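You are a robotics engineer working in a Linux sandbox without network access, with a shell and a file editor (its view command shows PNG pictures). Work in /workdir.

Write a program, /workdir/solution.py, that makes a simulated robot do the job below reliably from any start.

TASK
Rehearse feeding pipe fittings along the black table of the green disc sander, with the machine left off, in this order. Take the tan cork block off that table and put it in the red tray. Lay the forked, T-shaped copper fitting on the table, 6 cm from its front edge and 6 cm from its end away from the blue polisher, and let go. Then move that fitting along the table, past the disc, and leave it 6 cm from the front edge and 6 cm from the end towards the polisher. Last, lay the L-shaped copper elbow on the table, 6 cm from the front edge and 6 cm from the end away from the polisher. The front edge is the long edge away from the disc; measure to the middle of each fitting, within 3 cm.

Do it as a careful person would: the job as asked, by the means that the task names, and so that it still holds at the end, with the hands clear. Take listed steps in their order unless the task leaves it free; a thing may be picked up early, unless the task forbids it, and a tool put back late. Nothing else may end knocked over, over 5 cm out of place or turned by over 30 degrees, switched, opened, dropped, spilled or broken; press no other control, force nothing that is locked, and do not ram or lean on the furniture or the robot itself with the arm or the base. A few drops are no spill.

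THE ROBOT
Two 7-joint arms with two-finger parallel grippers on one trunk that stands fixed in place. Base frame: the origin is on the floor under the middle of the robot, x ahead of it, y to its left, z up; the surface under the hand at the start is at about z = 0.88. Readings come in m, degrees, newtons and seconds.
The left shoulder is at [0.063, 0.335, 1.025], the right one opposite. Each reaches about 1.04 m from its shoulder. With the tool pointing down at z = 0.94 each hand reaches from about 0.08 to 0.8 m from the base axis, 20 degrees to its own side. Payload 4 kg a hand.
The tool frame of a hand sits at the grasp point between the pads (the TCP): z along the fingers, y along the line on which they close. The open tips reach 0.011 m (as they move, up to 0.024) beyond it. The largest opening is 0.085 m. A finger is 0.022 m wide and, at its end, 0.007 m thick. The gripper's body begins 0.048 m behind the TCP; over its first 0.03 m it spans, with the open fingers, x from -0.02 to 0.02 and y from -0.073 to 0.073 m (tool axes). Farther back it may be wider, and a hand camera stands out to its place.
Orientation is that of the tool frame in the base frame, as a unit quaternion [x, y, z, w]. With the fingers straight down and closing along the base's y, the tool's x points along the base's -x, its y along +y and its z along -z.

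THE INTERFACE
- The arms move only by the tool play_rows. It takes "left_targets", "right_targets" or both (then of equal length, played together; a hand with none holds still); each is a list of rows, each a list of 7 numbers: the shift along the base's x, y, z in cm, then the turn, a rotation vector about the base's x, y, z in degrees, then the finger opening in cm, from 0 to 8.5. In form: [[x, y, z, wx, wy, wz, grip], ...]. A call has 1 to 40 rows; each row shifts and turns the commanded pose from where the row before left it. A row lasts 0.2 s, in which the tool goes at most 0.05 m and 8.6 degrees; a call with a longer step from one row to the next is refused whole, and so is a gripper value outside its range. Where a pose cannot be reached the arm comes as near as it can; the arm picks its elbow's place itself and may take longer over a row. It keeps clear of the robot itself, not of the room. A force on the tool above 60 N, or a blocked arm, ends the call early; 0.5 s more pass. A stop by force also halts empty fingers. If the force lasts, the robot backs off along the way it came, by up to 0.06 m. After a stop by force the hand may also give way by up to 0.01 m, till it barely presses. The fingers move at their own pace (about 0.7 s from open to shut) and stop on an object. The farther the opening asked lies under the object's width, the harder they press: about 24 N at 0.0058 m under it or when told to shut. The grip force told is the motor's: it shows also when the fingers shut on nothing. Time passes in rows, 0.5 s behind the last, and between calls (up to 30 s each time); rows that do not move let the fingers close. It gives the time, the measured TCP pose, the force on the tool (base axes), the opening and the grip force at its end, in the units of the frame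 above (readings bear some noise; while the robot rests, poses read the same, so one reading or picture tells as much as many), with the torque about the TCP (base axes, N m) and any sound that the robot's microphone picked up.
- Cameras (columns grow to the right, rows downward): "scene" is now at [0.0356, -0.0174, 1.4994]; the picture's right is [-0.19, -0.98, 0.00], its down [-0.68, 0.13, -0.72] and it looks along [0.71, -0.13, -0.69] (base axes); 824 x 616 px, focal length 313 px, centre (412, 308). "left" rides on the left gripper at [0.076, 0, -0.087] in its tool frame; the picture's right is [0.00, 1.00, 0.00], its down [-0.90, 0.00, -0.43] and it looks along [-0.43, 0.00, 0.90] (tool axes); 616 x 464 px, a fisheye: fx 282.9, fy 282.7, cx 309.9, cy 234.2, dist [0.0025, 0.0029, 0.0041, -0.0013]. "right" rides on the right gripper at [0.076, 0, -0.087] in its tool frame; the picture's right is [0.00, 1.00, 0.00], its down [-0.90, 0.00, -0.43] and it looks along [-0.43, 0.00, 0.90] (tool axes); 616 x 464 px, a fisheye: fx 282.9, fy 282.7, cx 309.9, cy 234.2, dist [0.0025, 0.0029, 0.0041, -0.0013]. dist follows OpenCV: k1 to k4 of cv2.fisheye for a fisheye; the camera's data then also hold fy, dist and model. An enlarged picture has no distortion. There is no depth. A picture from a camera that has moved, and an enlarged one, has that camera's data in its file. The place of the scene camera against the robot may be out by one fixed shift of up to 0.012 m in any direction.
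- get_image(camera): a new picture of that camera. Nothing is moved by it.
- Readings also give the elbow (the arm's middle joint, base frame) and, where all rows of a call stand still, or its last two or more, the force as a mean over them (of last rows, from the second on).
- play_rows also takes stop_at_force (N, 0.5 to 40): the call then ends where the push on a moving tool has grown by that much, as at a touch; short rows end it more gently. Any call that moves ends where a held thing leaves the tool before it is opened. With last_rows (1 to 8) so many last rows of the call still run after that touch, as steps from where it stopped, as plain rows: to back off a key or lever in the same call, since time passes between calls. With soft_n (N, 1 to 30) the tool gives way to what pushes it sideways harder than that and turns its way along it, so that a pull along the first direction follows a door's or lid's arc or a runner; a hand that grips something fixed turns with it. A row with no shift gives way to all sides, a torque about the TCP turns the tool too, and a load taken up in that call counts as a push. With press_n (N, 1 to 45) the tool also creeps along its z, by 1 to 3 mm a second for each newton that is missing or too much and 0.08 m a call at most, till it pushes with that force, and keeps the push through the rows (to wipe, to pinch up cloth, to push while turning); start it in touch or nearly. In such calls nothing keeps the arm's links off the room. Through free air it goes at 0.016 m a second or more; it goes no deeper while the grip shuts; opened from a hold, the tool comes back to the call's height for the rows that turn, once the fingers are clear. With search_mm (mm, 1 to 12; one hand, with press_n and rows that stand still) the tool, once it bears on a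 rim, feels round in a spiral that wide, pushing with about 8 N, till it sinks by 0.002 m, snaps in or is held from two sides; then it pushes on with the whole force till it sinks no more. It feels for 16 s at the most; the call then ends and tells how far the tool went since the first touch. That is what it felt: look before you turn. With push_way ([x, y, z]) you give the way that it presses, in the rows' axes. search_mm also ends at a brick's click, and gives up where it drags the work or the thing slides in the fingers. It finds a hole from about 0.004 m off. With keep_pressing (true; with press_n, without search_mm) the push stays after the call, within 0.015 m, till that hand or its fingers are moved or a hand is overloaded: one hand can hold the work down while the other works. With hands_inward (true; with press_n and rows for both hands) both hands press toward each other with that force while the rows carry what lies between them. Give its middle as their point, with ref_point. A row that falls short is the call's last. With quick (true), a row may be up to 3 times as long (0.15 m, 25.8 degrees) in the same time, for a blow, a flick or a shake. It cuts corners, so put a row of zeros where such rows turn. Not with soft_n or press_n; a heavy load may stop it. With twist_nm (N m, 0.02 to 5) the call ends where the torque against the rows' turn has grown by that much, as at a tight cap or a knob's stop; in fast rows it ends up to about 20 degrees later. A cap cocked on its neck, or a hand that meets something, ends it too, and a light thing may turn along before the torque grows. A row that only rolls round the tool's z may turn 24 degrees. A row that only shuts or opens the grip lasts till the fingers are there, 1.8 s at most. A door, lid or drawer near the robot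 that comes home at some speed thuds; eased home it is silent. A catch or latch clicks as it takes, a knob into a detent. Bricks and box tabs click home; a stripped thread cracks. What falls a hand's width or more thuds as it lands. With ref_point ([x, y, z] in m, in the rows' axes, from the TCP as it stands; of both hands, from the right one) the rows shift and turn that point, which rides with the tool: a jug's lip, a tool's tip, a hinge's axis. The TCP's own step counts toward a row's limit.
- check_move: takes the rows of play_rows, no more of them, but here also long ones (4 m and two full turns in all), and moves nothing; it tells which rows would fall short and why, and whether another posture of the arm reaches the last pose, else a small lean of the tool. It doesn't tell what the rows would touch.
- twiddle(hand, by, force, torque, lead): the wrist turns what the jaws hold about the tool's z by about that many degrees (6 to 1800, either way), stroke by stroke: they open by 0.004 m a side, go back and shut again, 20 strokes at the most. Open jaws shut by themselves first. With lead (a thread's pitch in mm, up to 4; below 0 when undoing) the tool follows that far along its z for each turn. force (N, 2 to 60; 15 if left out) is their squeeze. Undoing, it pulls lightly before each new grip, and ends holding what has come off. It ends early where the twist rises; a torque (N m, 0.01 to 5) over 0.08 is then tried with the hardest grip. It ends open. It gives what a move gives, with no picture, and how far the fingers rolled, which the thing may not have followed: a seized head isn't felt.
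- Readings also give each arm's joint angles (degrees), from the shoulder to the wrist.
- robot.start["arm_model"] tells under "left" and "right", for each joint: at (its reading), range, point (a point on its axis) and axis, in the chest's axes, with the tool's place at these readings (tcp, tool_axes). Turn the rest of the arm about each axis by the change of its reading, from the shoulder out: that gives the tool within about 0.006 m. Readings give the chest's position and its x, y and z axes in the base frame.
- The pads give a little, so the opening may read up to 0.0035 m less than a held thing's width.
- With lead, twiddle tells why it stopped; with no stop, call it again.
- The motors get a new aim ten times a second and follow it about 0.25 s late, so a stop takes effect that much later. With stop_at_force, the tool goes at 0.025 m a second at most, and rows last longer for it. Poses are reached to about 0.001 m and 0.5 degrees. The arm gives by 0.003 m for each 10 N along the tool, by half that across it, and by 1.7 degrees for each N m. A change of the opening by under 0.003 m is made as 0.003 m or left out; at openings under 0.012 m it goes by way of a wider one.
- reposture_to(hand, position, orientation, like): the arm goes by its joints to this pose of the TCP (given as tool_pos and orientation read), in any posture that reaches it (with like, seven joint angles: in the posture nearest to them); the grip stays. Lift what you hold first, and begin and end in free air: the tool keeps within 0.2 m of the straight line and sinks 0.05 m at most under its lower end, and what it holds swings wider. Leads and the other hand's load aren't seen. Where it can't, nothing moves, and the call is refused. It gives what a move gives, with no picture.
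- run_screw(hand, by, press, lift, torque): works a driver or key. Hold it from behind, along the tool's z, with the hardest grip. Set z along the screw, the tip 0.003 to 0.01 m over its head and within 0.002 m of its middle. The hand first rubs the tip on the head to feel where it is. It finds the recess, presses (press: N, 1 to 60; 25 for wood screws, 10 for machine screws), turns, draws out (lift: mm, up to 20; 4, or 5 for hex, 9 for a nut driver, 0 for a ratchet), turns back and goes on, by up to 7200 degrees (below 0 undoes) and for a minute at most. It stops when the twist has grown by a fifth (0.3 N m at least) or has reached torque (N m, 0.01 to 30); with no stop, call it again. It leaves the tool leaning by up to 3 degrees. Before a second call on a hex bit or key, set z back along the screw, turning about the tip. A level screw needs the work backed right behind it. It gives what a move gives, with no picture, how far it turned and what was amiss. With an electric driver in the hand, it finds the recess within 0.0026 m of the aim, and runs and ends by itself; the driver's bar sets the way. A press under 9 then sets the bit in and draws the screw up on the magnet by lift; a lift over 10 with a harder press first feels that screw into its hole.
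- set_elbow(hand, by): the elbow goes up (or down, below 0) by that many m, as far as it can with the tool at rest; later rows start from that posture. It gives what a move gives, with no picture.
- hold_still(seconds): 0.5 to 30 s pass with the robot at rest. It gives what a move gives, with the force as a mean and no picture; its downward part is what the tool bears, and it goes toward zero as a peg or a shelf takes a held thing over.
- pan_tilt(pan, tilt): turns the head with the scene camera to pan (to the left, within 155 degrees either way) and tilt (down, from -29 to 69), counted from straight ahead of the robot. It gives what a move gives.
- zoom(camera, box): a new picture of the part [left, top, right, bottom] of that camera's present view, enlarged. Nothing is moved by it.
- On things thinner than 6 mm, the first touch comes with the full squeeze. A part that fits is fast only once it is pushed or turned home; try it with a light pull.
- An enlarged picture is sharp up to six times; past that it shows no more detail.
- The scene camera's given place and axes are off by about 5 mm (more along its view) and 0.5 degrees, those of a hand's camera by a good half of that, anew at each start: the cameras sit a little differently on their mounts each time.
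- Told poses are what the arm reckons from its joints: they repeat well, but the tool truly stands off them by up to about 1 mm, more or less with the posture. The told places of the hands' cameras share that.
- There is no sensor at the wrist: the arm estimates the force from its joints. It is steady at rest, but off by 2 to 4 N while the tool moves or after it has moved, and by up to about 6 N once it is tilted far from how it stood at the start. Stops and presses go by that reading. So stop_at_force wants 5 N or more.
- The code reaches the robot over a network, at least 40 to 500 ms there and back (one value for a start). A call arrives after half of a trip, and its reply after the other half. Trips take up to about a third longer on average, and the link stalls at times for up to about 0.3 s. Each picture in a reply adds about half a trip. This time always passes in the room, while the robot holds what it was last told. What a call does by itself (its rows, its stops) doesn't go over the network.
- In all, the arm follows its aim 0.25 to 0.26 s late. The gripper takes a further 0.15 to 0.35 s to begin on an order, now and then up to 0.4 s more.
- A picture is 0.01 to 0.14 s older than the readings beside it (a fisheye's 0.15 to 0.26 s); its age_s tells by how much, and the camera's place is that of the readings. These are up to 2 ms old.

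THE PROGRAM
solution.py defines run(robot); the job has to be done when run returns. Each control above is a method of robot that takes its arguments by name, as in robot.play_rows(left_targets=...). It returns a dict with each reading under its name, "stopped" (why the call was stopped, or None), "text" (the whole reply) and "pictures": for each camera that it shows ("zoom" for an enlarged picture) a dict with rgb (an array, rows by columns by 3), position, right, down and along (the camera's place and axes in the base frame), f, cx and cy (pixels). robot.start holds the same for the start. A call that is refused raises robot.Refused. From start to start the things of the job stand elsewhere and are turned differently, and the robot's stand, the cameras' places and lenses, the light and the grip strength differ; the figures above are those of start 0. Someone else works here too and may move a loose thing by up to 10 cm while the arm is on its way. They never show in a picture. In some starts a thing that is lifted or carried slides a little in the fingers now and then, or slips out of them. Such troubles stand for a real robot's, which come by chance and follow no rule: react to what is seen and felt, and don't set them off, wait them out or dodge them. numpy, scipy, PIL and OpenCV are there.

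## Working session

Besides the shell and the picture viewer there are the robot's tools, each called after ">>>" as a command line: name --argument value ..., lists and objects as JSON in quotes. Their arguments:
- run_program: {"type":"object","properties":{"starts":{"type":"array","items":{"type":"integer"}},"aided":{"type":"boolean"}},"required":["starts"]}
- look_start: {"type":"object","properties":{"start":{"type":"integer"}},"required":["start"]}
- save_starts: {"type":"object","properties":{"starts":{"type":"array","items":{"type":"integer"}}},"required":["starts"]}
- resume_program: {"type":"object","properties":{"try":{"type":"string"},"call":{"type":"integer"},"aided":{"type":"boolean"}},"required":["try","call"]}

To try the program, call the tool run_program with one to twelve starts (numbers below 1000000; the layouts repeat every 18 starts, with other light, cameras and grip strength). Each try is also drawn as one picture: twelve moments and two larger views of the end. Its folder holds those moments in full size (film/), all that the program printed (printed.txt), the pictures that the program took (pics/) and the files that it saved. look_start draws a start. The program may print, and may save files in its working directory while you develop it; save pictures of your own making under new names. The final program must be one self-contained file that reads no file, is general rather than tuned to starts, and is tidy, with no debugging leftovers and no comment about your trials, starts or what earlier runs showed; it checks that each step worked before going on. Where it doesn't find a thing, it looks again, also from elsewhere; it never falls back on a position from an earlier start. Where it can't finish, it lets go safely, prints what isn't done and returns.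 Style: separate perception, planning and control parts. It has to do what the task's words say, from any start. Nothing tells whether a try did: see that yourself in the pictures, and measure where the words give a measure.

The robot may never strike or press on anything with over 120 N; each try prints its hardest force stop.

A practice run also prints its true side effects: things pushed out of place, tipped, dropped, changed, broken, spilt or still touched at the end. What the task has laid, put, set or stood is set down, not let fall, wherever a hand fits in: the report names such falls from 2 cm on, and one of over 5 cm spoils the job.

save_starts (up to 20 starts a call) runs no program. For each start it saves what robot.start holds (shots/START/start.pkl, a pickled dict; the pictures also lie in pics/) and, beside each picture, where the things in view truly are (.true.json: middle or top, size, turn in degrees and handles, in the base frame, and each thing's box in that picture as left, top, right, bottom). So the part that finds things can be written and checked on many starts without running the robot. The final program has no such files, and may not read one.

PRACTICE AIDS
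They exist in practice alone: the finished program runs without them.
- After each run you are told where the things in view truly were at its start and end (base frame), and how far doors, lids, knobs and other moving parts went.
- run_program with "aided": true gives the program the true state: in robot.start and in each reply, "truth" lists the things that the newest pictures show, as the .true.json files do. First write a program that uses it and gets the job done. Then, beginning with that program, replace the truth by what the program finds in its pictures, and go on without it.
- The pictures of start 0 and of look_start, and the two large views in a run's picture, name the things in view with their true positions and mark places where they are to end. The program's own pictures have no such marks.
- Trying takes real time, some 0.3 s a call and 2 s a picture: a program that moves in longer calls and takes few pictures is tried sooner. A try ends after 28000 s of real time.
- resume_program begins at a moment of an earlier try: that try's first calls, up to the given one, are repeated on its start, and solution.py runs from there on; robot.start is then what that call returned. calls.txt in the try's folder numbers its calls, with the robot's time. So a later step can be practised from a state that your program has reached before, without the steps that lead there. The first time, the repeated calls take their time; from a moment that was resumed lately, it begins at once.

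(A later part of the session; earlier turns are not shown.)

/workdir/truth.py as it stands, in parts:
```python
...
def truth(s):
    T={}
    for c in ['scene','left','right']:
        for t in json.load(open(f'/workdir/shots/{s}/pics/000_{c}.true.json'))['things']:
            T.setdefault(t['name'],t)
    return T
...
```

```bash
cd /workdir; cat src/e_control.py src/f_job.py src/z_dev.py
```

```text
# ======================================================================================
# Control
# ======================================================================================

FAST, CARRY, SLOW, CREEP = 0.04, 0.03, 0.012, 0.003      # the longest shift in a row
LONGEST_TURN = 7.5 * DEG
TOUCH = 7.0       # newtons


def rows_between(start, end, opening, step, count=None):
    """Rows of play_rows from one pose to another, easing in and out."""
    shift, turn = span(start, end)
    count = count or int(np.ceil(max(shift / step, turn / LONGEST_TURN * FAST / max(step, CARRY), 1)))
    paces = np.ones(count) if step <= CREEP else np.minimum(np.convolve(np.ones(count), np.ones(3) / 3), 1)
    poses = start + np.outer(np.append(0, np.cumsum(paces)) / paces.sum(), end - start)
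    turns = Rotation.from_matrix(tool_axes(poses))
    return np.c_[100 * np.diff(poses[:, :3], axis=0), (turns[1:] * turns[:-1].inv()).as_rotvec(degrees=True),
                 np.full(len(paces), 100 * opening)].tolist()


class Hands:
    """Moves the two hands and keeps their newest readings."""

    def __init__(self, robot):
        self.robot = robot
        self.reading = robot.start
        chest = np.array(robot.start["chest position"])
        self.arms = {side: Arm(side, robot.start["arm_model"][side], chest) for side in SIDES}
        self.opening = dict.fromkeys(SIDES, WIDE_OPEN)      # as last ordered
        self.held_width = dict.fromkeys(SIDES)              # None for an empty hand

    def axes(self, side):
        return Rotation.from_quat(self.reading[f"{side}_orientation"]).as_matrix()

    def width(self, side):
        return self.reading[f"{side}_width"]

    def pose(self, side):
        axes = self.axes(side)
        lean = unit(axes[:2, 2]) * np.arccos(np.clip(-axes[2, 2], -1, 1))
        pose = np.array([*self.reading[f"{side}_tool_pos"], 0, *lean])
        heading = tool_axes(pose).T @ axes[:, 0]
        pose[3] = np.arctan2(-heading[1], heading[0])
        return self.arms[side].unwound(pose)

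    def _play(self, rows, **options):
        """Play rows (by side), in as many calls as they need; tells whether they were stopped."""
        for first in range(0, len(next(iter(rows.values()))), 40):
            targets = {f"{side}_targets": some[first:first + 40] for side, some in rows.items()}
            self.reading = self.robot.play_rows(**targets, **options)
            for side in rows:
                held = self.held_width[side]
                if held is not None and self.width(side) < held - 0.008:
                    self.held_width[side] = None
                    raise Trouble("the thing slipped out of the fingers")
            if self.reading["stopped"]:
                return True
        return False

    def move(self, side, target, step=FAST):
        rows = rows_between(self.pose(side), target, self.opening[side], step)
        if self._play({side: rows}):
            raise Trouble(f"the {side} hand was stopped: {self.reading['stopped']}")
        shift, turn = span(self.pose(side), target)
        if shift > 0.012 or turn > 6 * DEG:
            raise Trouble(f"the {side} hand fell short of its aim")

    def move_both(self, targets):
        starts = {side: self.pose(side) for side in SIDES}
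        count = max(len(rows_between(starts[side], targets[side], 0, FAST)) for side in SIDES)
        if self._play({side: rows_between(starts[side], targets[side], self.opening[side], FAST, count)
                       for side in SIDES}):
            raise Trouble(f"the hands were stopped: {self.reading['stopped']}")

    def feel(self, side, target, force=TOUCH, step=CREEP):
        """Move slowly towards a pose; tells whether a touch ended the move."""
        return self._play({side: rows_between(self.pose(side), target, self.opening[side], step)},
                          stop_at_force=force)

    def can_follow(self, side, route):
        poses = [self.pose(side), *route]
        rows = [row for first, last in zip(poses, poses[1:])
                for row in rows_between(first, last, self.opening[side], CREEP, count=12)]
        return "every row is in reach" in self.robot.check_move(**{f"{side}_targets": rows})["text"]

    def follow(self, side, route, step=FAST):
        for pose in route:
            if effort(self.pose(side), pose) > 0.003:
                self.move(side, pose, step)

    def set_opening(self, side, opening):
        self.held_width[side] = None
        if opening != self.opening[side]:
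            self.opening[side] = opening
            self._play({side: [[0, 0, 0, 0, 0, 0, 100 * opening]]})

    def pinch(self, side, width):
        """Shut the fingers; tells whether they hold something of about that width."""
        self.set_opening(side, SHUT)
        if -0.007 < self.width(side) - width < 0.004:
            self.held_width[side] = self.width(side)
        return self.held_width[side] is not None


class Eyes:
    """Takes the pictures and turns them into views that are balanced and put right."""

    def __init__(self, robot, hands):
        self.robot, self.hands = robot, hands
        self.gain = {}
        self.head_shift = np.zeros(3)

    def balance(self, camera, picture, points):
        self.gain[camera] = colour_gain(View(picture), points)

    def head_picture(self):
        return self.robot.get_image(camera="scene")["pictures"]["scene"]

    def head_view(self, picture):
        return View(picture, self.head_shift, self.gain["scene"])

    def head_close_up(self, picture, points):
        """A new, enlarged view of the part of the head camera's picture that shows these points."""
        pixels = View(picture).project(points)
        size = picture["rgb"].shape[1::-1]
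        box = np.clip([pixels.min(0), pixels.max(0)], 0, size).astype(int).ravel().tolist()
        return self.head_view(self.robot.zoom(camera="scene", box=box)["pictures"]["zoom"])

    def hand_view(self, side):
        view = View(self.robot.get_image(camera=side)["pictures"][side], gain=self.gain[side])
        view.hide_fingers(self.hands.pose(side)[:3], self.hands.axes(side), self.hands.width(side))
        return view


# ======================================================================================
# The job
# ======================================================================================

HEAD_AIMS = ((-3, 50), (15, 45), (-20, 55))      # pan and tilt in degrees
MOST_STEPS = 22


def turns_of(place):
    return [replace(place, yaw=place.yaw + turn) for turn in np.arange(0, 360, 15) * DEG]


class Job:
    def __init__(self, robot):
        self.robot = robot
        self.hands = Hands(robot)
        self.eyes = Eyes(robot, self.hands)
        self.layout = None
        self.shunned = []          # grasps that have failed
        self.tee_laid = False      # it has been let go at the end away from the polisher
        self.tee_fed = False       # and has been moved from there to the other end

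    # ---- moving about

    def obstacles(self, side, handled=None):
        arms = self.hands.arms
        return Obstacles(self.layout, arms[side], arms[SIDES[side == "left"]], handled)

    def travel(self, side, target, handled=None, load=None):
        """Go to a pose by a clear route."""
        start = self.hands.pose(side)
        if effort(start, target) < 0.004:
            return
        routes = plan_routes(self.obstacles(side, handled), self.layout, start, target, self.hands.width(side), load)
        for route in routes:
            if self.hands.can_follow(side, route):
                return self.hands.follow(side, route, FAST if load is None else CARRY)
        raise Trouble(f"there is no clear route for the {side} hand")

    def park(self, side):
        self.travel(side, self.hands.arms[side].rest_pose())

    def draw_back(self):
        """Take both hands from their start, in towards the shoulders first, to their rest poses."""
        rests = {side: arm.rest_pose() for side, arm in self.hands.arms.items()}
        halfway = {}
        for side, arm in self.hands.arms.items():
            halfway[side] = rests[side].copy()
            halfway[side][3] += 0.7 * arm.posture(self.hands.pose(side))[4]
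        self.hands.move_both(halfway)
        self.hands.move_both(rests)

    # ---- looking

    def find_layout(self):
        """Find the machines with the head's camera, then measure the table with a hand's."""
        for pan, tilt in HEAD_AIMS:
            self.robot.pan_tilt(pan=pan, tilt=tilt)
            picture = self.eyes.head_picture()
            self.eyes.balance("scene", picture, level_grid(0.45, 0, BENCH_HEIGHT, (0.08, 0.4), 0.01))
            machines = find_machines(self.eyes.head_view(picture))
            if machines:
                break
        else:
            raise Trouble("the sander and the polisher weren't found")
        rough, polisher_y = machines
        bare_bench = rough.to_base(level_grid(-0.17, 0, -TABLE_OVER_BENCH, (0.07, 0.3), 0.01))
        for camera, first in {**self.robot.start["pictures"], "scene": picture}.items():
            self.eyes.balance(camera, first, bare_bench)
        self.layout = Layout(rough, polisher_y, {}, np.zeros((0, 2)))
        side = min(SIDES, key=lambda s: np.linalg.norm(self.hands.arms[s].shoulder - rough.point))
        pose = self.hands.arms[side].unwound(table_view_pose(rough))
        self.travel(side, pose)
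        view = self.eyes.hand_view(side)
        table, score = measure_table(view, rough)
        if score < 0.4:
            raise Trouble("the sander's table wasn't found from near by")
        self.layout.table = table
        self.eyes.head_shift = table.point - self.eyes.head_view(picture).cast(rough.point, table.z)
        self.park(side)

    def survey(self):
        """With both hands at rest, find every loose thing with the head's camera."""
        for side in SIDES:
            self.park(side)
        layout = self.layout
        corners = layout.table.to_base(list(product((BENCH_FRONT, 0.1), (-0.65, 0.45), (-TABLE_OVER_BENCH, 0))))
        view = self.eyes.head_close_up(self.eyes.head_picture(), corners)
        layout.things = {}
        for shape in (TRAY, BLOCK, TEE, ELBOW):
            bench = Place(*layout.table.to_base([-0.02, 0, -TABLE_OVER_BENCH]), 0)
            sightings = [find_thing(view, layout, shape, bench, (0.25, 0.7))]
            if shape is not TRAY:
                sightings.append(find_thing(view, layout, shape, layout.table, (0.09, 0.16)))
            place, score = max(sightings, key=lambda sighting: sighting[1])
            if score > SURE:
                layout.things[shape] = place
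        layout.clutter = find_clutter(view, layout)

    def look_at(self, side, shape):
        """Find a thing near where it is thought to lie, with a hand's camera."""
        view = self.eyes.hand_view(side)
        place, score = find_thing(view, self.layout, shape, self.layout.things[shape], (0.13, 0.13))
        if score < SURE:
            del self.layout.things[shape]
            raise Trouble(f"the {shape.name} isn't where it was")
        old = self.layout.things[shape]
        self.layout.things[shape] = replace(place, yaw=old.yaw + wrap(place.yaw - old.yaw, shape.period))
        return self.layout.things[shape]

    # ---- handling

    def reach_for(self, shape, goals_for):
        """Bring an open hand close over a thing, following it if it is moved; gives grasp and goal."""
        for _ in range(5):
            place = self.layout.things[shape]
            plan = plan_transfer({side: self.obstacles(side, shape) for side in SIDES},
                                 {side: self.hands.pose(side) for side in SIDES},
                                 shape, place, goals_for(place), self.shunned)
            if plan is None:
                raise Trouble(f"no grasp suits the {shape.name}")
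            grasp, goal = plan
            side, arm = grasp.side, self.hands.arms[grasp.side]
            self.park(SIDES[side == "left"])
            self.hands.set_opening(side, grasp.opening)
            self.travel(side, backed(arm.unwound(grasp.pose(place)), HOVER))
            seen = self.look_at(side, shape)
            if seen.distance(place) > 0.015 or abs(seen.yaw - place.yaw) > 10 * DEG:
                continue
            self.hands.move(side, backed(arm.unwound(grasp.pose(seen)), NEAR), SLOW)
            if self.look_at(side, shape).distance(seen) < 0.008:
                return grasp, goal
            self.hands.move(side, backed(self.hands.pose(side), HOVER - NEAR), SLOW)
        raise Trouble(f"the {shape.name} doesn't stay in its place")

    def take_hold(self, grasp):
        """From close over the thing, go down round it and pinch it."""
        side, hands = grasp.side, self.hands
        pose = hands.arms[side].unwound(grasp.pose(self.layout.things[grasp.shape]))
        hands.move(side, backed(pose, NEAR - 0.005), SLOW)
        if hands.feel(side, pose, step=0.005):
            if hands.pose(side)[2] > pose[2] + 0.006:
                self.shunned.append(grasp)
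                raise Trouble(f"the fingers met something on their way to the {grasp.shape.name}")
            hands.move(side, shifted(hands.pose(side), [0, 0, 0.004]), CREEP)
        if not hands.pinch(side, grasp.hold.width):
            self.shunned.append(grasp)
            raise Trouble(f"the fingers didn't get the {grasp.shape.name}")

    def set_down(self, grasp, goal):
        """From just over the goal, lower the held thing till it is borne."""
        side, hands = grasp.side, self.hands
        pose = hands.arms[side].unwound(grasp.pose(goal))
        if not hands.feel(side, shifted(pose, [0, 0, -0.015]), step=0.002):
            raise Trouble(f"nothing bears the {grasp.shape.name} where it is to lie")

    def let_go(self, grasp, goal):
        """Open the fingers, draw the hand back and see where the thing has come to lie."""
        side, hands = grasp.side, self.hands
        hands.set_opening(side, grasp.opening)
        self.layout.things[grasp.shape] = goal
        hands.move(side, backed(hands.pose(side), HOVER), SLOW)
        self.look_at(side, grasp.shape)

    def carry(self, shape, target):
        grasp, goal = self.reach_for(shape, lambda place: turns_of(target))
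        side, hands = grasp.side, self.hands
        self.take_hold(grasp)
        hands.move(side, shifted(hands.pose(side), [0, 0, RAISED]), SLOW)
        above = shifted(hands.arms[side].unwound(grasp.pose(goal)), [0, 0, RAISED])
        self.travel(side, above, shape, grasp.load())
        self.set_down(grasp, goal)
        self.let_go(grasp, goal)

    def slide(self, shape, target):
        """Move a fitting over the table without lifting it."""
        grasp, _ = self.reach_for(shape, lambda place: [replace(target, yaw=place.yaw)])
        side, hands, place = grasp.side, self.hands, self.layout.things[shape]
        self.take_hold(grasp)
        if hands.feel(side, shifted(hands.pose(side), target.point - place.point), force=25, step=0.005):
            raise Trouble(f"the {shape.name} met something on its way along the table")
        self.let_go(grasp, replace(target, yaw=place.yaw))

    # ---- the order of the work

    def lies_at(self, shape, spot, tolerance):
        return shape in self.layout.things and self.layout.things[shape].distance(spot) < tolerance

    def block_is_in_tray(self):
        things = self.layout.things
        return BLOCK in things and not self.layout.on_table(BLOCK) and self.layout.over_tray(things[BLOCK].point, -0.025)

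    def left_to_do(self, tolerance):
        """The steps that aren't done, in their order: what each is, the things it needs, and its action."""
        layout = self.layout
        infeed, outfeed = layout.spot(towards_polisher=False), layout.spot(towards_polisher=True)
        if not self.tee_fed:
            self.tee_fed = self.tee_laid and self.lies_at(TEE, outfeed, tolerance)
            self.tee_laid = self.lies_at(TEE, infeed, tolerance) or self.tee_laid and layout.on_table(TEE)

        def bring(shape, spot):
            return lambda: (self.slide if layout.on_table(shape) else self.carry)(shape, spot)

        def clear_block():
            self.carry(BLOCK, replace(layout.things[TRAY], z=layout.bench_height + TRAY_FLOOR))

        steps = [(self.block_is_in_tray(), "put the cork block in the red tray", (BLOCK, TRAY), clear_block),
                 (self.tee_laid, "lay the tee at the end away from the polisher", (TEE,), bring(TEE, infeed)),
                 (self.tee_fed and self.lies_at(TEE, outfeed, tolerance),
                  "move the tee to the end towards the polisher", (TEE,), bring(TEE, outfeed)),
                 (self.lies_at(ELBOW, infeed, tolerance),
                  "lay the elbow at the end away from the polisher", (ELBOW,), bring(ELBOW, infeed))]
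        return [step[1:] for step in steps if not step[0]]

    def recover(self):
        for side in SIDES:
            pose = self.hands.pose(side)
            if effort(pose, self.hands.arms[side].rest_pose()) > 0.02:
                self.hands.set_opening(side, WIDE_OPEN)
                self.hands.move(side, backed(pose, NEAR), SLOW)
        self.survey()

    def work(self):
        self.draw_back()
        self.find_layout()
        self.survey()
        for _ in range(MOST_STEPS):
            steps = self.left_to_do(0.012)
            if not steps:
                self.survey()
                steps = self.left_to_do(0.02)
                if not steps:
                    print("The job is done.")
                    return
            what, needed, action = steps[0]
            print("Now:", what)
            try:
                if any(shape not in self.layout.things for shape in needed):
                    raise Trouble("not found")
                action()
            except Trouble as trouble:
                print("Trouble:", trouble)
                self.recover()


def run(robot):
    Job(robot).work()


# ---- dev logging
import pickle as _pk, time as _time
_LOG = []; _TRUTH = {}; _T = [0.0]
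_NAMES = {TEE: 'copper tee', ELBOW: 'copper elbow', BLOCK: 'cork sanding block', TRAY: 'red knob tray', TABLE: 'sander table'}
class _Spy:
    def __init__(s, r): s._r = r; s.start = r.start; s.Refused = r.Refused; s.n = 0; s._note(r.start)
    def _note(s, r):
        for t in r.get('truth', []): _TRUTH[t['name']] = t
    def __getattr__(s, name):
        def call(**k):
            r = getattr(s._r, name)(**k); s.n += 1; s._note(r)
            if 't' in r: _T[0] = r['t']
            if name == 'play_rows':
                sides = [q for q in SIDES if q + '_targets' in k]; q = sides[0]
                print('  #%d t%.0f %s n%d %s pos %s w %.4f F %s J %s %s' % (s.n, r['t'], q[0], len(k[q + '_targets']), {a: b for a, b in k.items() if 'targets' not in a} or '', r[q + '_tool_pos'], r[q + '_width'], r[q + '_ft_force'], [int(j) for j in r[q + '_joint angles']], ('STOP ' + str(r['stopped'])) if r['stopped'] else ''), *[l for l in r['text'].split('\n') if 'sound' in l or 'hear' in l])
            if name == 'check_move' and 'every row' not in r['text']: print('  #%d CHECK' % s.n, r['text'][:300])
            if name in ('get_image', 'zoom'):
                print('  #%d %s' % (s.n, name), k)
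            return r
        return call
def _err(shape, p):
    t = _TRUTH.get(_NAMES[shape])
    if not t: return ''
    c = t.get('centre', t.get('top'))
    return 'err %.0f %.0f yaw %.0f (true %s tilt %s)' % (1e3 * (p.x - c[0]), 1e3 * (p.y - c[1]), wrap(p.yaw - t['yaw'] * DEG - (np.pi / 2 if shape is TABLE else 0), shape.period) / DEG, c, t.get('tilt'))
def _pack(v):
    d = dict(v.__dict__); d['colours'] = d['colours'].astype(np.float16); return d
_ft = find_thing
def find_thing(view, layout, shape, around, half, *a, **k):
    r = _ft(view, layout, shape, around, half, *a, **k); p, sc = r[:2]
    print('    SEE %s %s z%.3f (%.3f %.3f %.0f) score %.2f %s' % ('hand' if view.fisheye is not None else 'head', shape.name, p.z, p.x, p.y, p.yaw / DEG, sc, _err(shape, p)))
    return r
_mt = measure_table
def measure_table(view, rough):
    p, sc = _mt(view, rough); print('    TABLE rough', _err(TABLE, rough), 'fine', _err(TABLE, p), 'z %.3f score %.2f' % (p.z, sc)); return p, sc
_pt = plan_transfer
def plan_transfer(*a, **k):
    r = _pt(*a, **k)
    if r: g = r[0]; print('    PLAN', g.side, g.shape.name, 'hold %.3f %.3f w %.3f pitch %.0f' % (g.hold.x, g.hold.y, g.hold.width, g.pitch / DEG), 'goal %.3f %.3f %.0f' % (r[1].x, r[1].y, r[1].yaw / DEG))
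    return r
_vi = View.__init__; _VIEWS = []
def _init(self, picture, *a, **k):
    _vi(self, picture, *a, **k)
    if a or k: _VIEWS.append((self, picture['rgb'], a, k, dict(_TRUTH)))
View.__init__ = _init
_run = run
def run(robot):
    try: _run(_Spy(robot))
    finally:
        out = []
        for v, rgb, a, k, truth in _VIEWS:
            d = {q: w for q, w in v.__dict__.items() if q not in ('colours', 'clear')}
            out.append(dict(view=d, png=cv2.imencode('.png', rgb)[1], clear=cv2.imencode('.png', v.clear)[1], gain=k.get('gain', a[1] if len(a) > 1 else None), truth=truth))
        _pk.dump(out, open('views.pkl', 'wb'))
```

```bash
cd /workdir; ls runs/005_start0; sed -n 1,170p runs/005_start0/printed.txt | cut -c1-230
```

```text
calls.txt
film
film.png
pics
printed.txt
solution.py
views.pkl
  #1 t5 l n21  pos [0.2535, 0.5258, 1.1961] w 0.0852 F [-1.8, -0.2, 0.0] J [-8, -6, 32, 84, 3, 101, 100] 
  #2 t10 l n18  pos [0.2537, 0.5262, 1.1937] w 0.0852 F [-1.9, -0.8, -0.8] J [-17, -5, 24, 84, 2, 101, -2] 
  #4 get_image {'camera': 'scene'}
  #6 t16 l n14  pos [0.4824, 0.1482, 1.211] w 0.0852 F [-1.0, 0.3, 0.9] J [7, 0, -28, 87, 22, 64, -41] 
  #7 get_image {'camera': 'left'}
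    TABLE rough err -12 -0 yaw 1 (true [0.61, 0.15, 1.08] tilt None) fine err 2 2 yaw 1 (true [0.61, 0.15, 1.08] tilt None) z 1.095 score 0.71
  #9 t22 l n14  pos [0.2544, 0.5253, 1.1953] w 0.0852 F [0.0, -1.0, 0.4] J [-18, -5, 23, 84, 2, 100, -2] 
  #10 get_image {'camera': 'scene'}
  #11 zoom {'camera': 'scene', 'box': [14, 187, 692, 386]}
    SEE head red tray z0.895 (0.500 -0.330 70) score 0.87 err 3 21 yaw -1 (true [0.497, -0.351, 0.897] tilt 0)
    SEE head cork block z0.895 (0.556 -0.217 161) score 0.45 err -55 -336 yaw 29 (true [0.611, 0.119, 1.094] tilt 0)
    SEE head cork block z1.095 (0.603 0.123 131) score 0.86 err -8 4 yaw -1 (true [0.611, 0.119, 1.094] tilt 0)
    SEE head copper tee z0.895 (0.399 0.071 325) score 0.88 err 11 10 yaw -1 (true [0.388, 0.061, 0.889] tilt 0)
    SEE head copper tee z1.095 (0.575 0.128 294) score 0.28 err 187 67 yaw -32 (true [0.388, 0.061, 0.889] tilt 0)
    SEE head copper elbow z0.895 (0.414 0.166 203) score 0.88 err 15 5 yaw 0 (true [0.399, 0.161, 0.889] tilt 0)
    SEE head copper elbow z1.095 (0.596 0.093 261) score 0.31 err 197 -68 yaw 58 (true [0.399, 0.161, 0.889] tilt 0)
Now: put the cork block in the red tray
    PLAN left cork block hold 0.000 0.000 w 0.058 pitch 30 goal 0.500 -0.330 115
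  #12 t27 l n1  pos [0.2544, 0.5253, 1.1953] w 0.0804 F [0.0, -1.0, 0.4] J [-18, -5, 23, 84, 2, 100, -2] 
  #14 t33 l n19  pos [0.5692, 0.161, 1.2024] w 0.0804 F [-0.4, 0.3, 0.5] J [6, 13, -1, 69, -19, 74, 43] 
  #15 get_image {'camera': 'left'}
    SEE hand cork block z1.095 (0.609 0.119 132) score 0.91 err -2 0 yaw -0 (true [0.611, 0.119, 1.094] tilt 0)
  #16 t36 l n7  pos [0.5936, 0.137, 1.1579] w 0.0804 F [-1.8, 0.2, 1.4] J [8, 16, -2, 73, -19, 66, 42] 
  #17 get_image {'camera': 'left'}
    SEE hand cork block z1.095 (0.613 0.115 130) score 0.76 err 2 -4 yaw -2 (true [0.611, 0.119, 1.094] tilt 0)
  #18 t38 l n3  pos [0.5992, 0.1315, 1.1553] w 0.0804 F [-2.0, 0.8, 1.1] J [8, 18, -2, 71, -18, 67, 42] 
  #19 t40 l n10 {'stop_at_force': 7.0} pos [0.61, 0.1192, 1.1246] w 0.0804 F [-0.9, -0.8, 0.6] J [9, 20, -3, 74, -19, 61, 44] 
  #20 t42 l n1  pos [0.61, 0.1194, 1.1248] w 0.0585 F [-0.6, -0.2, 2.7] J [9, 20, -3, 75, -19, 61, 44] 
  #21 t44 l n4  pos [0.6101, 0.1195, 1.146] w 0.0585 F [-1.1, -0.3, -0.1] J [9, 20, -2, 71, -19, 65, 42] 
  #23 t48 l n7  pos [0.4996, 0.1184, 1.205] w 0.0585 F [-0.3, 0.1, 0.5] J [11, 5, -4, 79, -17, 70, 37] 
  #24 t52 l n19  pos [0.4987, -0.3271, 0.994] w 0.0580 F [-1.1, 0.3, 0.2] J [51, 50, -7, 44, 0, 55, 10] 
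  #25 t54 l n4  pos [0.4985, -0.3259, 0.9496] w 0.0580 F [-0.9, 1.0, 0.8] J [51, 52, -7, 50, 0, 48, 10] 
  #26 t58 l n19 {'stop_at_force': 7.0} pos [0.4985, -0.3267, 0.9287] w 0.0580 F [-1.4, 0.3, 0.9] J [51, 52, -7, 53, 1, 44, 10] STOP stopped in row 16 (left hand): the force on the tool changed by as much as was asked; the commande
  #27 t59 l n1  pos [0.4985, -0.3267, 0.9284] w 0.0801 F [-1.1, 0.8, 0.4] J [51, 52, -7, 52, 1, 44, 10] 
  #28 t62 l n10  pos [0.4793, -0.2855, 1.0061] w 0.0801 F [-1.3, 0.1, -0.1] J [49, 42, -8, 58, 0, 49, 10] 
  #29 get_image {'camera': 'left'}
    SEE hand cork block z0.898 (0.499 -0.328 117) score 0.92 err -0 -1 yaw -0 (true [0.499, -0.327, 0.898] tilt 0)
Now: lay the tee at the end away from the polisher
    PLAN left copper tee hold 0.000 0.000 w 0.039 pitch 10 goal 0.598 0.237 316
  #30 t64 l n1  pos [0.4794, -0.2858, 1.0058] w 0.0612 F [-1.4, 0.0, 0.0] J [49, 43, -8, 58, 0, 49, 10] 
  #32 t69 l n12  pos [0.3863, 0.08, 1.0114] w 0.0612 F [-0.6, 0.1, 0.3] J [36, 9, 0, 103, 0, 56, -2] 
  #33 get_image {'camera': 'left'}
    SEE hand copper tee z0.895 (0.391 0.061 323) score 0.80 err 3 -0 yaw -3 (true [0.388, 0.061, 0.889] tilt 0)
  #34 t72 l n7  pos [0.3837, 0.0664, 0.9608] w 0.0612 F [-1.2, -0.7, 0.4] J [38, 13, -1, 108, 1, 47, -3] 
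  #35 get_image {'camera': 'left'}
    SEE hand copper tee z0.895 (0.393 0.059 323) score 0.76 err 5 -2 yaw -3 (true [0.388, 0.061, 0.889] tilt 0)
  #36 t75 l n3  pos [0.386, 0.0642, 0.9565] w 0.0612 F [-0.8, -0.4, 0.0] J [37, 14, -1, 108, 1, 47, -3] 
  #37 t78 l n10 {'stop_at_force': 7.0} pos [0.3917, 0.0592, 0.9218] w 0.0612 F [0.3, 0.7, 1.2] J [37, 18, -1, 110, 1, 41, -3] 
  #38 t80 l n1  pos [0.3921, 0.0591, 0.9232] w 0.0000 F [-0.6, -1.1, 2.6] J [38, 17, -1, 111, 1, 40, -4] 
Trouble: the fingers didn't get the copper tee
  #39 t82 l n1  pos [0.392, 0.0593, 0.9223] w 0.0852 F [-1.9, -0.2, 0.8] J [37, 17, -1, 111, 1, 40, -3] 
  #40 t84 l n6  pos [0.386, 0.0638, 0.9632] w 0.0852 F [-0.1, 0.9, 0.3] J [37, 13, -2, 108, 1, 48, -4] 
  #42 t89 l n16  pos [0.2522, 0.526, 1.1943] w 0.0852 F [-1.0, -0.3, -0.2] J [4, -7, 41, 84, 5, 101, -6] 
  #43 get_image {'camera': 'scene'}
  #44 zoom {'camera': 'scene', 'box': [14, 187, 692, 386]}
    SEE head red tray z0.895 (0.502 -0.329 71) score 0.65 err 5 22 yaw -0 (true [0.497, -0.351, 0.897] tilt 0)
    SEE head cork block z0.895 (0.507 -0.309 116) score 0.94 err 8 18 yaw -1 (true [0.499, -0.327, 0.898] tilt 0)
    SEE head cork block z1.095 (0.689 0.219 92) score 0.14 err 190 546 yaw -25 (true [0.499, -0.327, 0.898] tilt 0)
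    SEE head copper tee z0.895 (0.413 0.089 326) score 0.87 err 11 8 yaw 1 (true [0.402, 0.081, 0.889] tilt 0)
    SEE head copper tee z1.095 (0.672 0.226 89) score 0.14 err 270 145 yaw 124 (true [0.402, 0.081, 0.889] tilt 0)
    SEE head copper elbow z0.895 (0.414 0.166 201) score 0.88 err 15 5 yaw -2 (true [0.399, 0.161, 0.889] tilt 0)
    SEE head copper elbow z1.095 (0.673 0.136 52) score 0.16 err 274 -25 yaw -150 (true [0.399, 0.161, 0.889] tilt 0)
Now: lay the tee at the end away from the polisher
    PLAN left copper tee hold 0.000 -0.009 w 0.056 pitch 20 goal 0.598 0.237 316
  #45 t94 l n1  pos [0.2532, 0.5258, 1.1944] w 0.0784 F [-0.8, -1.5, -0.7] J [4, -7, 41, 84, 5, 101, -6] 
  #47 t99 l n16  pos [0.3872, 0.0529, 1.004] w 0.0784 F [-0.4, -0.7, 0.4] J [40, 23, -19, 89, 26, 78, -122] 
  #48 get_image {'camera': 'left'}
    SEE hand copper tee z0.895 (0.402 0.082 326) score 0.80 err -0 1 yaw 1 (true [0.402, 0.081, 0.889] tilt 0)
  #49 t102 l n6  pos [0.3879, 0.0611, 0.9577] w 0.0784 F [0.3, -1.1, 0.1] J [40, 26, -18, 95, 27, 71, -125] 
  #50 get_image {'camera': 'left'}
    SEE hand copper tee z0.895 (0.403 0.084 326) score 0.78 err 1 3 yaw 1 (true [0.402, 0.081, 0.889] tilt 0)
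  #51 t104 l n3  pos [0.389, 0.063, 0.9532] w 0.0784 F [0.0, -1.4, 1.9] J [40, 26, -18, 95, 27, 70, -125] 
  #52 t107 l n10 {'stop_at_force': 7.0} pos [0.3955, 0.0731, 0.9201] w 0.0784 F [-0.8, -1.4, -0.1] J [39, 28, -16, 99, 29, 64, -126] 
  #53 t110 l n1  pos [0.396, 0.0729, 0.9212] w 0.0000 F [-1.7, -1.5, 3.8] J [39, 28, -16, 99, 29, 64, -126] 
Trouble: the fingers didn't get the copper tee
  #54 t112 l n1  pos [0.3957, 0.0732, 0.9196] w 0.0852 F [-0.3, 0.1, 0.6] J [39, 28, -16, 99, 29, 64, -126] 
  #55 t114 l n6  pos [0.3883, 0.0615, 0.9593] w 0.0852 F [-0.4, -1.3, -1.7] J [40, 25, -17, 95, 27, 70, -124] 
  #57 t118 l n16  pos [0.2535, 0.5262, 1.1939] w 0.0852 F [-0.6, -0.5, 0.1] J [0, -7, 38, 84, 4, 101, -6] 
  #58 get_image {'camera': 'scene'}
  #59 zoom {'camera': 'scene', 'box': [14, 187, 692, 386]}
    SEE head red tray z0.895 (0.502 -0.329 70) score 0.64 err 5 22 yaw -1 (true [0.497, -0.351, 0.897] tilt 0)
    SEE head cork block z0.895 (0.508 -0.309 116) score 0.93 err 9 18 yaw -1 (true [0.499, -0.327, 0.898] tilt 0)
    SEE head cork block z1.095 (0.688 0.220 93) score 0.14 err 189 547 yaw -24 (true [0.499, -0.327, 0.898] tilt 0)
    SEE head copper tee z0.895 (0.417 0.114 307) score 0.84 err 11 8 yaw -0 (true [0.406, 0.106, 0.889] tilt 0)
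    SEE head copper tee z1.095 (0.672 0.188 90) score 0.14 err 266 82 yaw 143 (true [0.406, 0.106, 0.889] tilt 0)
    SEE head copper elbow z0.895 (0.414 0.166 201) score 0.87 err 15 5 yaw -2 (true [0.399, 0.161, 0.889] tilt 0)
    SEE head copper elbow z1.095 (0.620 0.297 133) score 0.15 err 221 136 yaw -70 (true [0.399, 0.161, 0.889] tilt 0)
Now: lay the tee at the end away from the polisher
    PLAN left copper tee hold 0.000 0.000 w 0.039 pitch 20 goal 0.598 0.237 301
  #60 t123 l n1  pos [0.2537, 0.526, 1.1938] w 0.0612 F [-0.9, -0.1, -0.6] J [0, -7, 38, 84, 4, 101, -5] 
  #62 t128 l n18  pos [0.3955, 0.1419, 1.0061] w 0.0612 F [-0.7, 0.1, -0.1] J [32, 1, 11, 116, -15, 46, 41] 
  #63 get_image {'camera': 'left'}
    SEE hand copper tee z0.895 (0.407 0.106 310) score 0.80 err 1 -0 yaw 3 (true [0.406, 0.106, 0.889] tilt 0)
  #64 t131 l n7  pos [0.3968, 0.1198, 0.9609] w 0.0612 F [-0.4, 0.0, 0.3] J [34, 6, 9, 121, -17, 35, 38] 
  #65 get_image {'camera': 'left'}
    SEE hand copper tee z0.895 (0.408 0.104 310) score 0.76 err 2 -2 yaw 3 (true [0.406, 0.106, 0.889] tilt 0)
  #66 t133 l n3  pos [0.3969, 0.1162, 0.9556] w 0.0612 F [-1.1, 1.1, 0.9] J [34, 7, 9, 121, -16, 34, 36] 
  #67 t136 l n10 {'stop_at_force': 7.0} pos [0.4051, 0.1068, 0.9225] w 0.0612 F [-0.4, -0.4, 0.3] J [33, 12, 7, 123, -20, 28, 40] 
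  #68 t138 l n1  pos [0.4053, 0.1069, 0.9241] w 0.0000 F [-0.8, -0.6, 3.1] J [33, 11, 7, 122, -20, 28, 40] 
Trouble: the fingers didn't get the copper tee
  #69 t140 l n1  pos [0.4052, 0.1073, 0.923] w 0.0848 F [0.3, 0.6, -0.9] J [33, 12, 7, 123, -20, 28, 40] 
  #70 t142 l n6  pos [0.3966, 0.1173, 0.9618] w 0.0848 F [-0.9, -0.3, 0.0] J [34, 6, 9, 120, -15, 35, 36] 
  #72 t148 l n18  pos [0.2538, 0.5254, 1.1948] w 0.0848 F [-1.6, -1.5, -0.2] J [2, -7, 40, 84, 4, 101, -6] 
  #73 get_image {'camera': 'scene'}
  #74 zoom {'camera': 'scene', 'box': [14, 187, 692, 386]}
    SEE head red tray z0.895 (0.502 -0.329 70) score 0.64 err 5 22 yaw -1 (true [0.497, -0.351, 0.897] tilt 0)
    SEE head cork block z0.895 (0.507 -0.309 116) score 0.93 err 8 18 yaw -1 (true [0.499, -0.327, 0.898] tilt 0)
    SEE head cork block z1.095 (0.689 0.215 92) score 0.14 err 190 542 yaw -25 (true [0.499, -0.327, 0.898] tilt 0)
    SEE head copper tee z0.895 (0.426 0.120 301) score 0.79 err 11 8 yaw -2 (true [0.415, 0.112, 0.889] tilt 0)
    SEE head copper tee z1.095 (0.671 0.223 91) score 0.14 err 256 111 yaw 148 (true [0.415, 0.112, 0.889] tilt 0)
    SEE head copper elbow z0.895 (0.414 0.166 203) score 0.81 err 15 5 yaw 0 (true [0.399, 0.161, 0.889] tilt 0)
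    SEE head copper elbow z1.095 (0.620 0.297 133) score 0.15 err 221 136 yaw -70 (true [0.399, 0.161, 0.889] tilt 0)
Now: lay the tee at the end away from the polisher
    PLAN left copper tee hold 0.000 0.000 w 0.039 pitch -15 goal 0.598 0.237 301
  #75 t152 l n1  pos [0.2539, 0.5252, 1.1948] w 0.0609 F [-1.6, -1.6, -0.2] J [2, -7, 40, 84, 4, 101, -6] 
  #77 t157 l n15  pos [0.4118, 0.1427, 1.0091] w 0.0609 F [-0.5, 0.4, -0.1] J [16, 6, -4, 108, -10, 53, -136] 
  #78 get_image {'camera': 'left'}
    SEE hand copper tee z0.895 (0.411 0.123 301) score 0.74 err -4 11 yaw -2 (true [0.415, 0.112, 0.889] tilt 0)
    PLAN left copper tee hold 0.000 -0.009 w 0.056 pitch 30 goal 0.598 0.237 301
  #79 t159 l n1  pos [0.4119, 0.1431, 1.0092] w 0.0780 F [-0.1, 0.3, 0.0] J [16, 6, -4, 108, -10, 53, -136] 
  #81 t165 l n19  pos [0.361, 0.0934, 0.9987] w 0.0780 F [0.2, 0.0, 1.7] J [44, 13, -21, 109, 38, 66, -114] 
  #82 get_image {'camera': 'left'}
    SEE hand copper tee z0.895 (0.413 0.113 299) score 0.74 err -2 1 yaw -4 (true [0.415, 0.112, 0.889] tilt 0)
  #83 t168 l n7  pos [0.3839, 0.0969, 0.955] w 0.0780 F [-0.5, -1.3, 1.3] J [44, 18, -17, 113, 42, 58, -116] 
  #84 get_image {'camera': 'left'}
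    SEE hand copper tee z0.895 (0.415 0.114 301) score 0.73 err -0 2 yaw -2 (true [0.415, 0.112, 0.889] tilt 0)
  #85 t170 l n3  pos [0.3876, 0.0978, 0.9508] w 0.0780 F [-0.1, -1.9, 0.4] J [44, 19, -16, 112, 42, 58, -117] 
  #86 t173 l n10 {'stop_at_force': 7.0} pos [0.4034, 0.1072, 0.9201] w 0.0780 F [-1.4, -1.6, 1.8] J [43, 22, -14, 115, 46, 52, -120] 
  #87 t175 l n1  pos [0.403, 0.1068, 0.9198] w 0.0000 F [-0.8, -0.5, 0.9] J [43, 22, -14, 114, 46, 52, -119] 
Trouble: the fingers didn't get the copper tee
  #88 t177 l n1  pos [0.4031, 0.1068, 0.9199] w 0.0852 F [-0.8, -0.6, 0.9] J [43, 22, -14, 114, 46, 52, -119] 
  #89 t179 l n6  pos [0.3857, 0.096, 0.9547] w 0.0852 F [0.0, -1.1, 0.5] J [44, 18, -16, 112, 42, 58, -116] 
  #91 t184 l n15  pos [0.2532, 0.5269, 1.196] w 0.0852 F [0.1, -0.3, -1.3] J [15, -9, 49, 84, 7, 101, -10] 
  #92 get_image {'camera': 'scene'}
  #93 zoom {'camera': 'scene', 'box': [14, 187, 692, 386]}
    SEE head red tray z0.895 (0.502 -0.329 70) score 0.64 err 5 22 yaw -1 (true [0.497, -0.351, 0.897] tilt 0)
    SEE head cork block z0.895 (0.507 -0.309 116) score 0.94 err 8 18 yaw -1 (true [0.499, -0.327, 0.898] tilt 0)
    SEE head cork block z1.095 (0.689 0.217 92) score 0.14 err 190 544 yaw -25 (true [0.499, -0.327, 0.898] tilt 0)
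    SEE head copper tee z0.895 (0.445 0.116 317) score 0.83 err 10 7 yaw -0 (true [0.435, 0.109, 0.889] tilt 0)
    SEE head copper tee z1.095 (0.671 0.172 89) score 0.14 err 236 63 yaw 132 (true [0.435, 0.109, 0.889] tilt 0)
    SEE head copper elbow z0.895 (0.414 0.166 199) score 0.87 err 15 4 yaw -3 (true [0.399, 0.162, 0.889] tilt 0)
    SEE head copper elbow z1.095 (0.620 0.297 133) score 0.15 err 221 135 yaw -69 (true [0.399, 0.162, 0.889] tilt 0)
Now: lay the tee at the end away from the polisher
    PLAN right copper tee hold 0.000 0.000 w 0.039 pitch 40 goal 0.598 0.237 31
  #94 t188 r n1  pos [0.2533, -0.5247, 1.1956] w 0.0612 F [-0.1, 0.9, -1.0] J [-18, -5, 23, 84, 2, 101, -2] 
  #96 t194 r n21  pos [0.3975, 0.1614, 0.99] w 0.0612 F [-0.4, 1.9, -0.9] J [62, 58, -34, 41, 61, 109, -123] 
  #97 get_image {'camera': 'right'}
    SEE hand copper tee z0.895 (0.433 0.111 319) score 0.86 err -2 2 yaw 2 (true [0.435, 0.109, 0.889] tilt 0)
  #98 t197 r n7  pos [0.4081, 0.1328, 0.953] w 0.0612 F [0.6, 3.7, 0.4] J [57, 56, -37, 56, 61, 102, -129] 
  #99 get_image {'camera': 'right'}
    SEE hand copper tee z0.895 (0.433 0.110 319) score 0.85 err -2 1 yaw 2 (true [0.435, 0.109, 0.889] tilt 0)
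  #100 t200 r n3  pos [0.41, 0.1298, 0.9482] w 0.0612 F [0.6, 3.7, 0.3] J [56, 56, -36, 57, 61, 101, -130] 
  #101 t202 r n9 {'stop_at_force': 7.0} pos [0.4273, 0.1149, 0.922] w 0.0612 F [-0.6, 2.5, 0.2] J [54, 56, -36, 61, 61, 97, -131] 
  #102 t204 r n1  pos [0.4272, 0.1153, 0.923] w 0.0000 F [-0.4, 2.7, 0.5] J [54, 56, -36, 61, 61, 97, -131] 
Trouble: the fingers didn't get the copper tee
  #103 t206 r n1  pos [0.4271, 0.1153, 0.923] w 0.0852 F [-0.4, 2.6, 0.2] J [54, 56, -36, 61, 61, 97, -131] 
  #104 t208 r n6  pos [0.408, 0.1324, 0.9538] w 0.0852 F [-0.1, 2.9, -0.7] J [57, 55, -35, 56, 60, 101, -129] 
  #106 t214 r n20  pos [0.2526, -0.527, 1.1945] w 0.0852 F [1.3, 1.1, -0.6] J [-14, -6, 27, 84, 2, 100, -3] 
  #107 get_image {'camera': 'scene'}
  #108 zoom {'camera': 'scene', 'box': [14, 187, 692, 386]}
    SEE head red tray z0.895 (0.502 -0.329 71) score 0.65 err 5 22 yaw -0 (true [0.497, -0.351, 0.897] tilt 0)
    SEE head cork block z0.895 (0.507 -0.309 116) score 0.93 err 8 18 yaw -1 (true [0.499, -0.327, 0.898] tilt 0)
    SEE head cork block z1.095 (0.688 0.221 93) score 0.14 err 189 548 yaw -24 (true [0.499, -0.327, 0.898] tilt 0)
    SEE head copper tee z0.895 (0.452 0.123 315) score 0.81 err 10 7 yaw -1 (true [0.442, 0.116, 0.889] tilt 0)
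    SEE head copper tee z1.095 (0.691 0.059 272) score 0.14 err 249 -57 yaw -44 (true [0.442, 0.116, 0.889] tilt 0)
    SEE head copper elbow z0.895 (0.414 0.166 201) score 0.87 err 15 4 yaw -1 (true [0.399, 0.162, 0.889] tilt 0)
    SEE head copper elbow z1.095 (0.620 0.297 133) score 0.15 err 221 135 yaw -69 (true [0.399, 0.162, 0.889] tilt 0)
Now: lay the tee at the end away from the polisher
    PLAN left copper tee hold 0.000 0.000 w 0.039 pitch -15 goal 0.598 0.237 301
  #109 t219 l n1  pos [0.253, 0.5267, 1.1959] w 0.0612 F [-0.7, -0.2, 0.6] J [15, -9, 49, 84, 7, 101, -10] 
```

```bash
cd /workdir; ls runs runs/005_start0/film; cat truth.py; python3 -c "
import truth,json
for t in (truth.truth(0).values() if isinstance(truth.truth(0),dict) else truth.truth(0)): print(t)
"
```

```text
runs:
002_start0
003_start0
005_start0

runs/005_start0/film:
00_0s.png
01_33s.png
02_80s.png
03_114s.png
04_175s.png
05_260s.png
06_372s.png
07_453s.png
08_526s.png
09_582s.png
10_663s.png
11_739s.png
import json,pickle
def truth(s):
    T={}
    for c in ['scene','left','right']:
        for t in json.load(open(f'/workdir/shots/{s}/pics/000_{c}.true.json'))['things']:
            T.setdefault(t['name'],t)
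    return T
def start(s): return pickle.load(open(f'/workdir/shots/{s}/start.pkl','rb'))
{'name': 'cork sanding block', 'centre': [0.611, 0.119, 1.094], 'size': [0.1, 0.058, 0.028], 'yaw': 132.0, 'tilt': 0, 'foot_top_z': [1.08, 1.108], 'box': [269, 256, 327, 298]}
{'name': 'red knob tray', 'centre': [0.497, -0.351, 0.897], 'size': [0.2, 0.15, 0.035], 'yaw': -109.0, 'tilt': 0, 'foot_top_z': [0.88, 0.915], 'box': [467, 315, 558, 377]}
{'name': 'copper tee', 'centre': [0.388, 0.061, 0.889], 'size': [0.056, 0.039, 0.018], 'yaw': -34.0, 'tilt': 0, 'foot_top_z': [0.88, 0.898], 'box': [333, 402, 358, 430]}
{'name': 'sander table', 'top': [0.61, 0.15, 1.08], 'size': [0.28, 0.13], 'yaw': -90.0}
{'name': 'copper elbow', 'centre': [0.399, 0.161, 0.889], 'size': [0.052, 0.049, 0.025], 'yaw': -157.0, 'tilt': 0, 'foot_top_z': [0.876, 0.902], 'box': [281, 408, 309, 427]}
{'name': 'dull salvaged pull', 'centre': [0.409, -0.056, 0.9], 'size': [0.124, 0.026, 0.04], 'yaw': -92.0, 'tilt': 0, 'foot_top_z': [0.88, 0.92], 'box': [369, 385, 426, 407]}
{'name': 'sanding disc', 'centre': [0.701, 0.15, 1.1], 'moves': 'turns', 'axis': [1.0, 0.0, 0.0], 'pivot': [0.71, 0.15, 1.1], 'now': 0.0, 'shut_open': [0.0, 360.0], 'box': [232, 200, 339, 265]}
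{'name': 'disc sander stop button', 'centre': [0.603, 0.188, 0.93], 'handles': [[0.599, 0.188, 0.93]], 'moves': 'slides', 'axis': [1.0, 0.0, 0.0], 'now': -0.0, 'shut_open': [0.0, 0.003], 'box': [280, 329, 292, 338]}
{'name': 'disc sander start button', 'centre': [0.603, 0.232, 0.93], 'handles': [[0.599, 0.232, 0.93]], 'moves': 'slides', 'axis': [1.0, 0.0, 0.0], 'now': -0.0, 'shut_open': [0.0, 0.003], 'box': [261, 332, 273, 341]}
```

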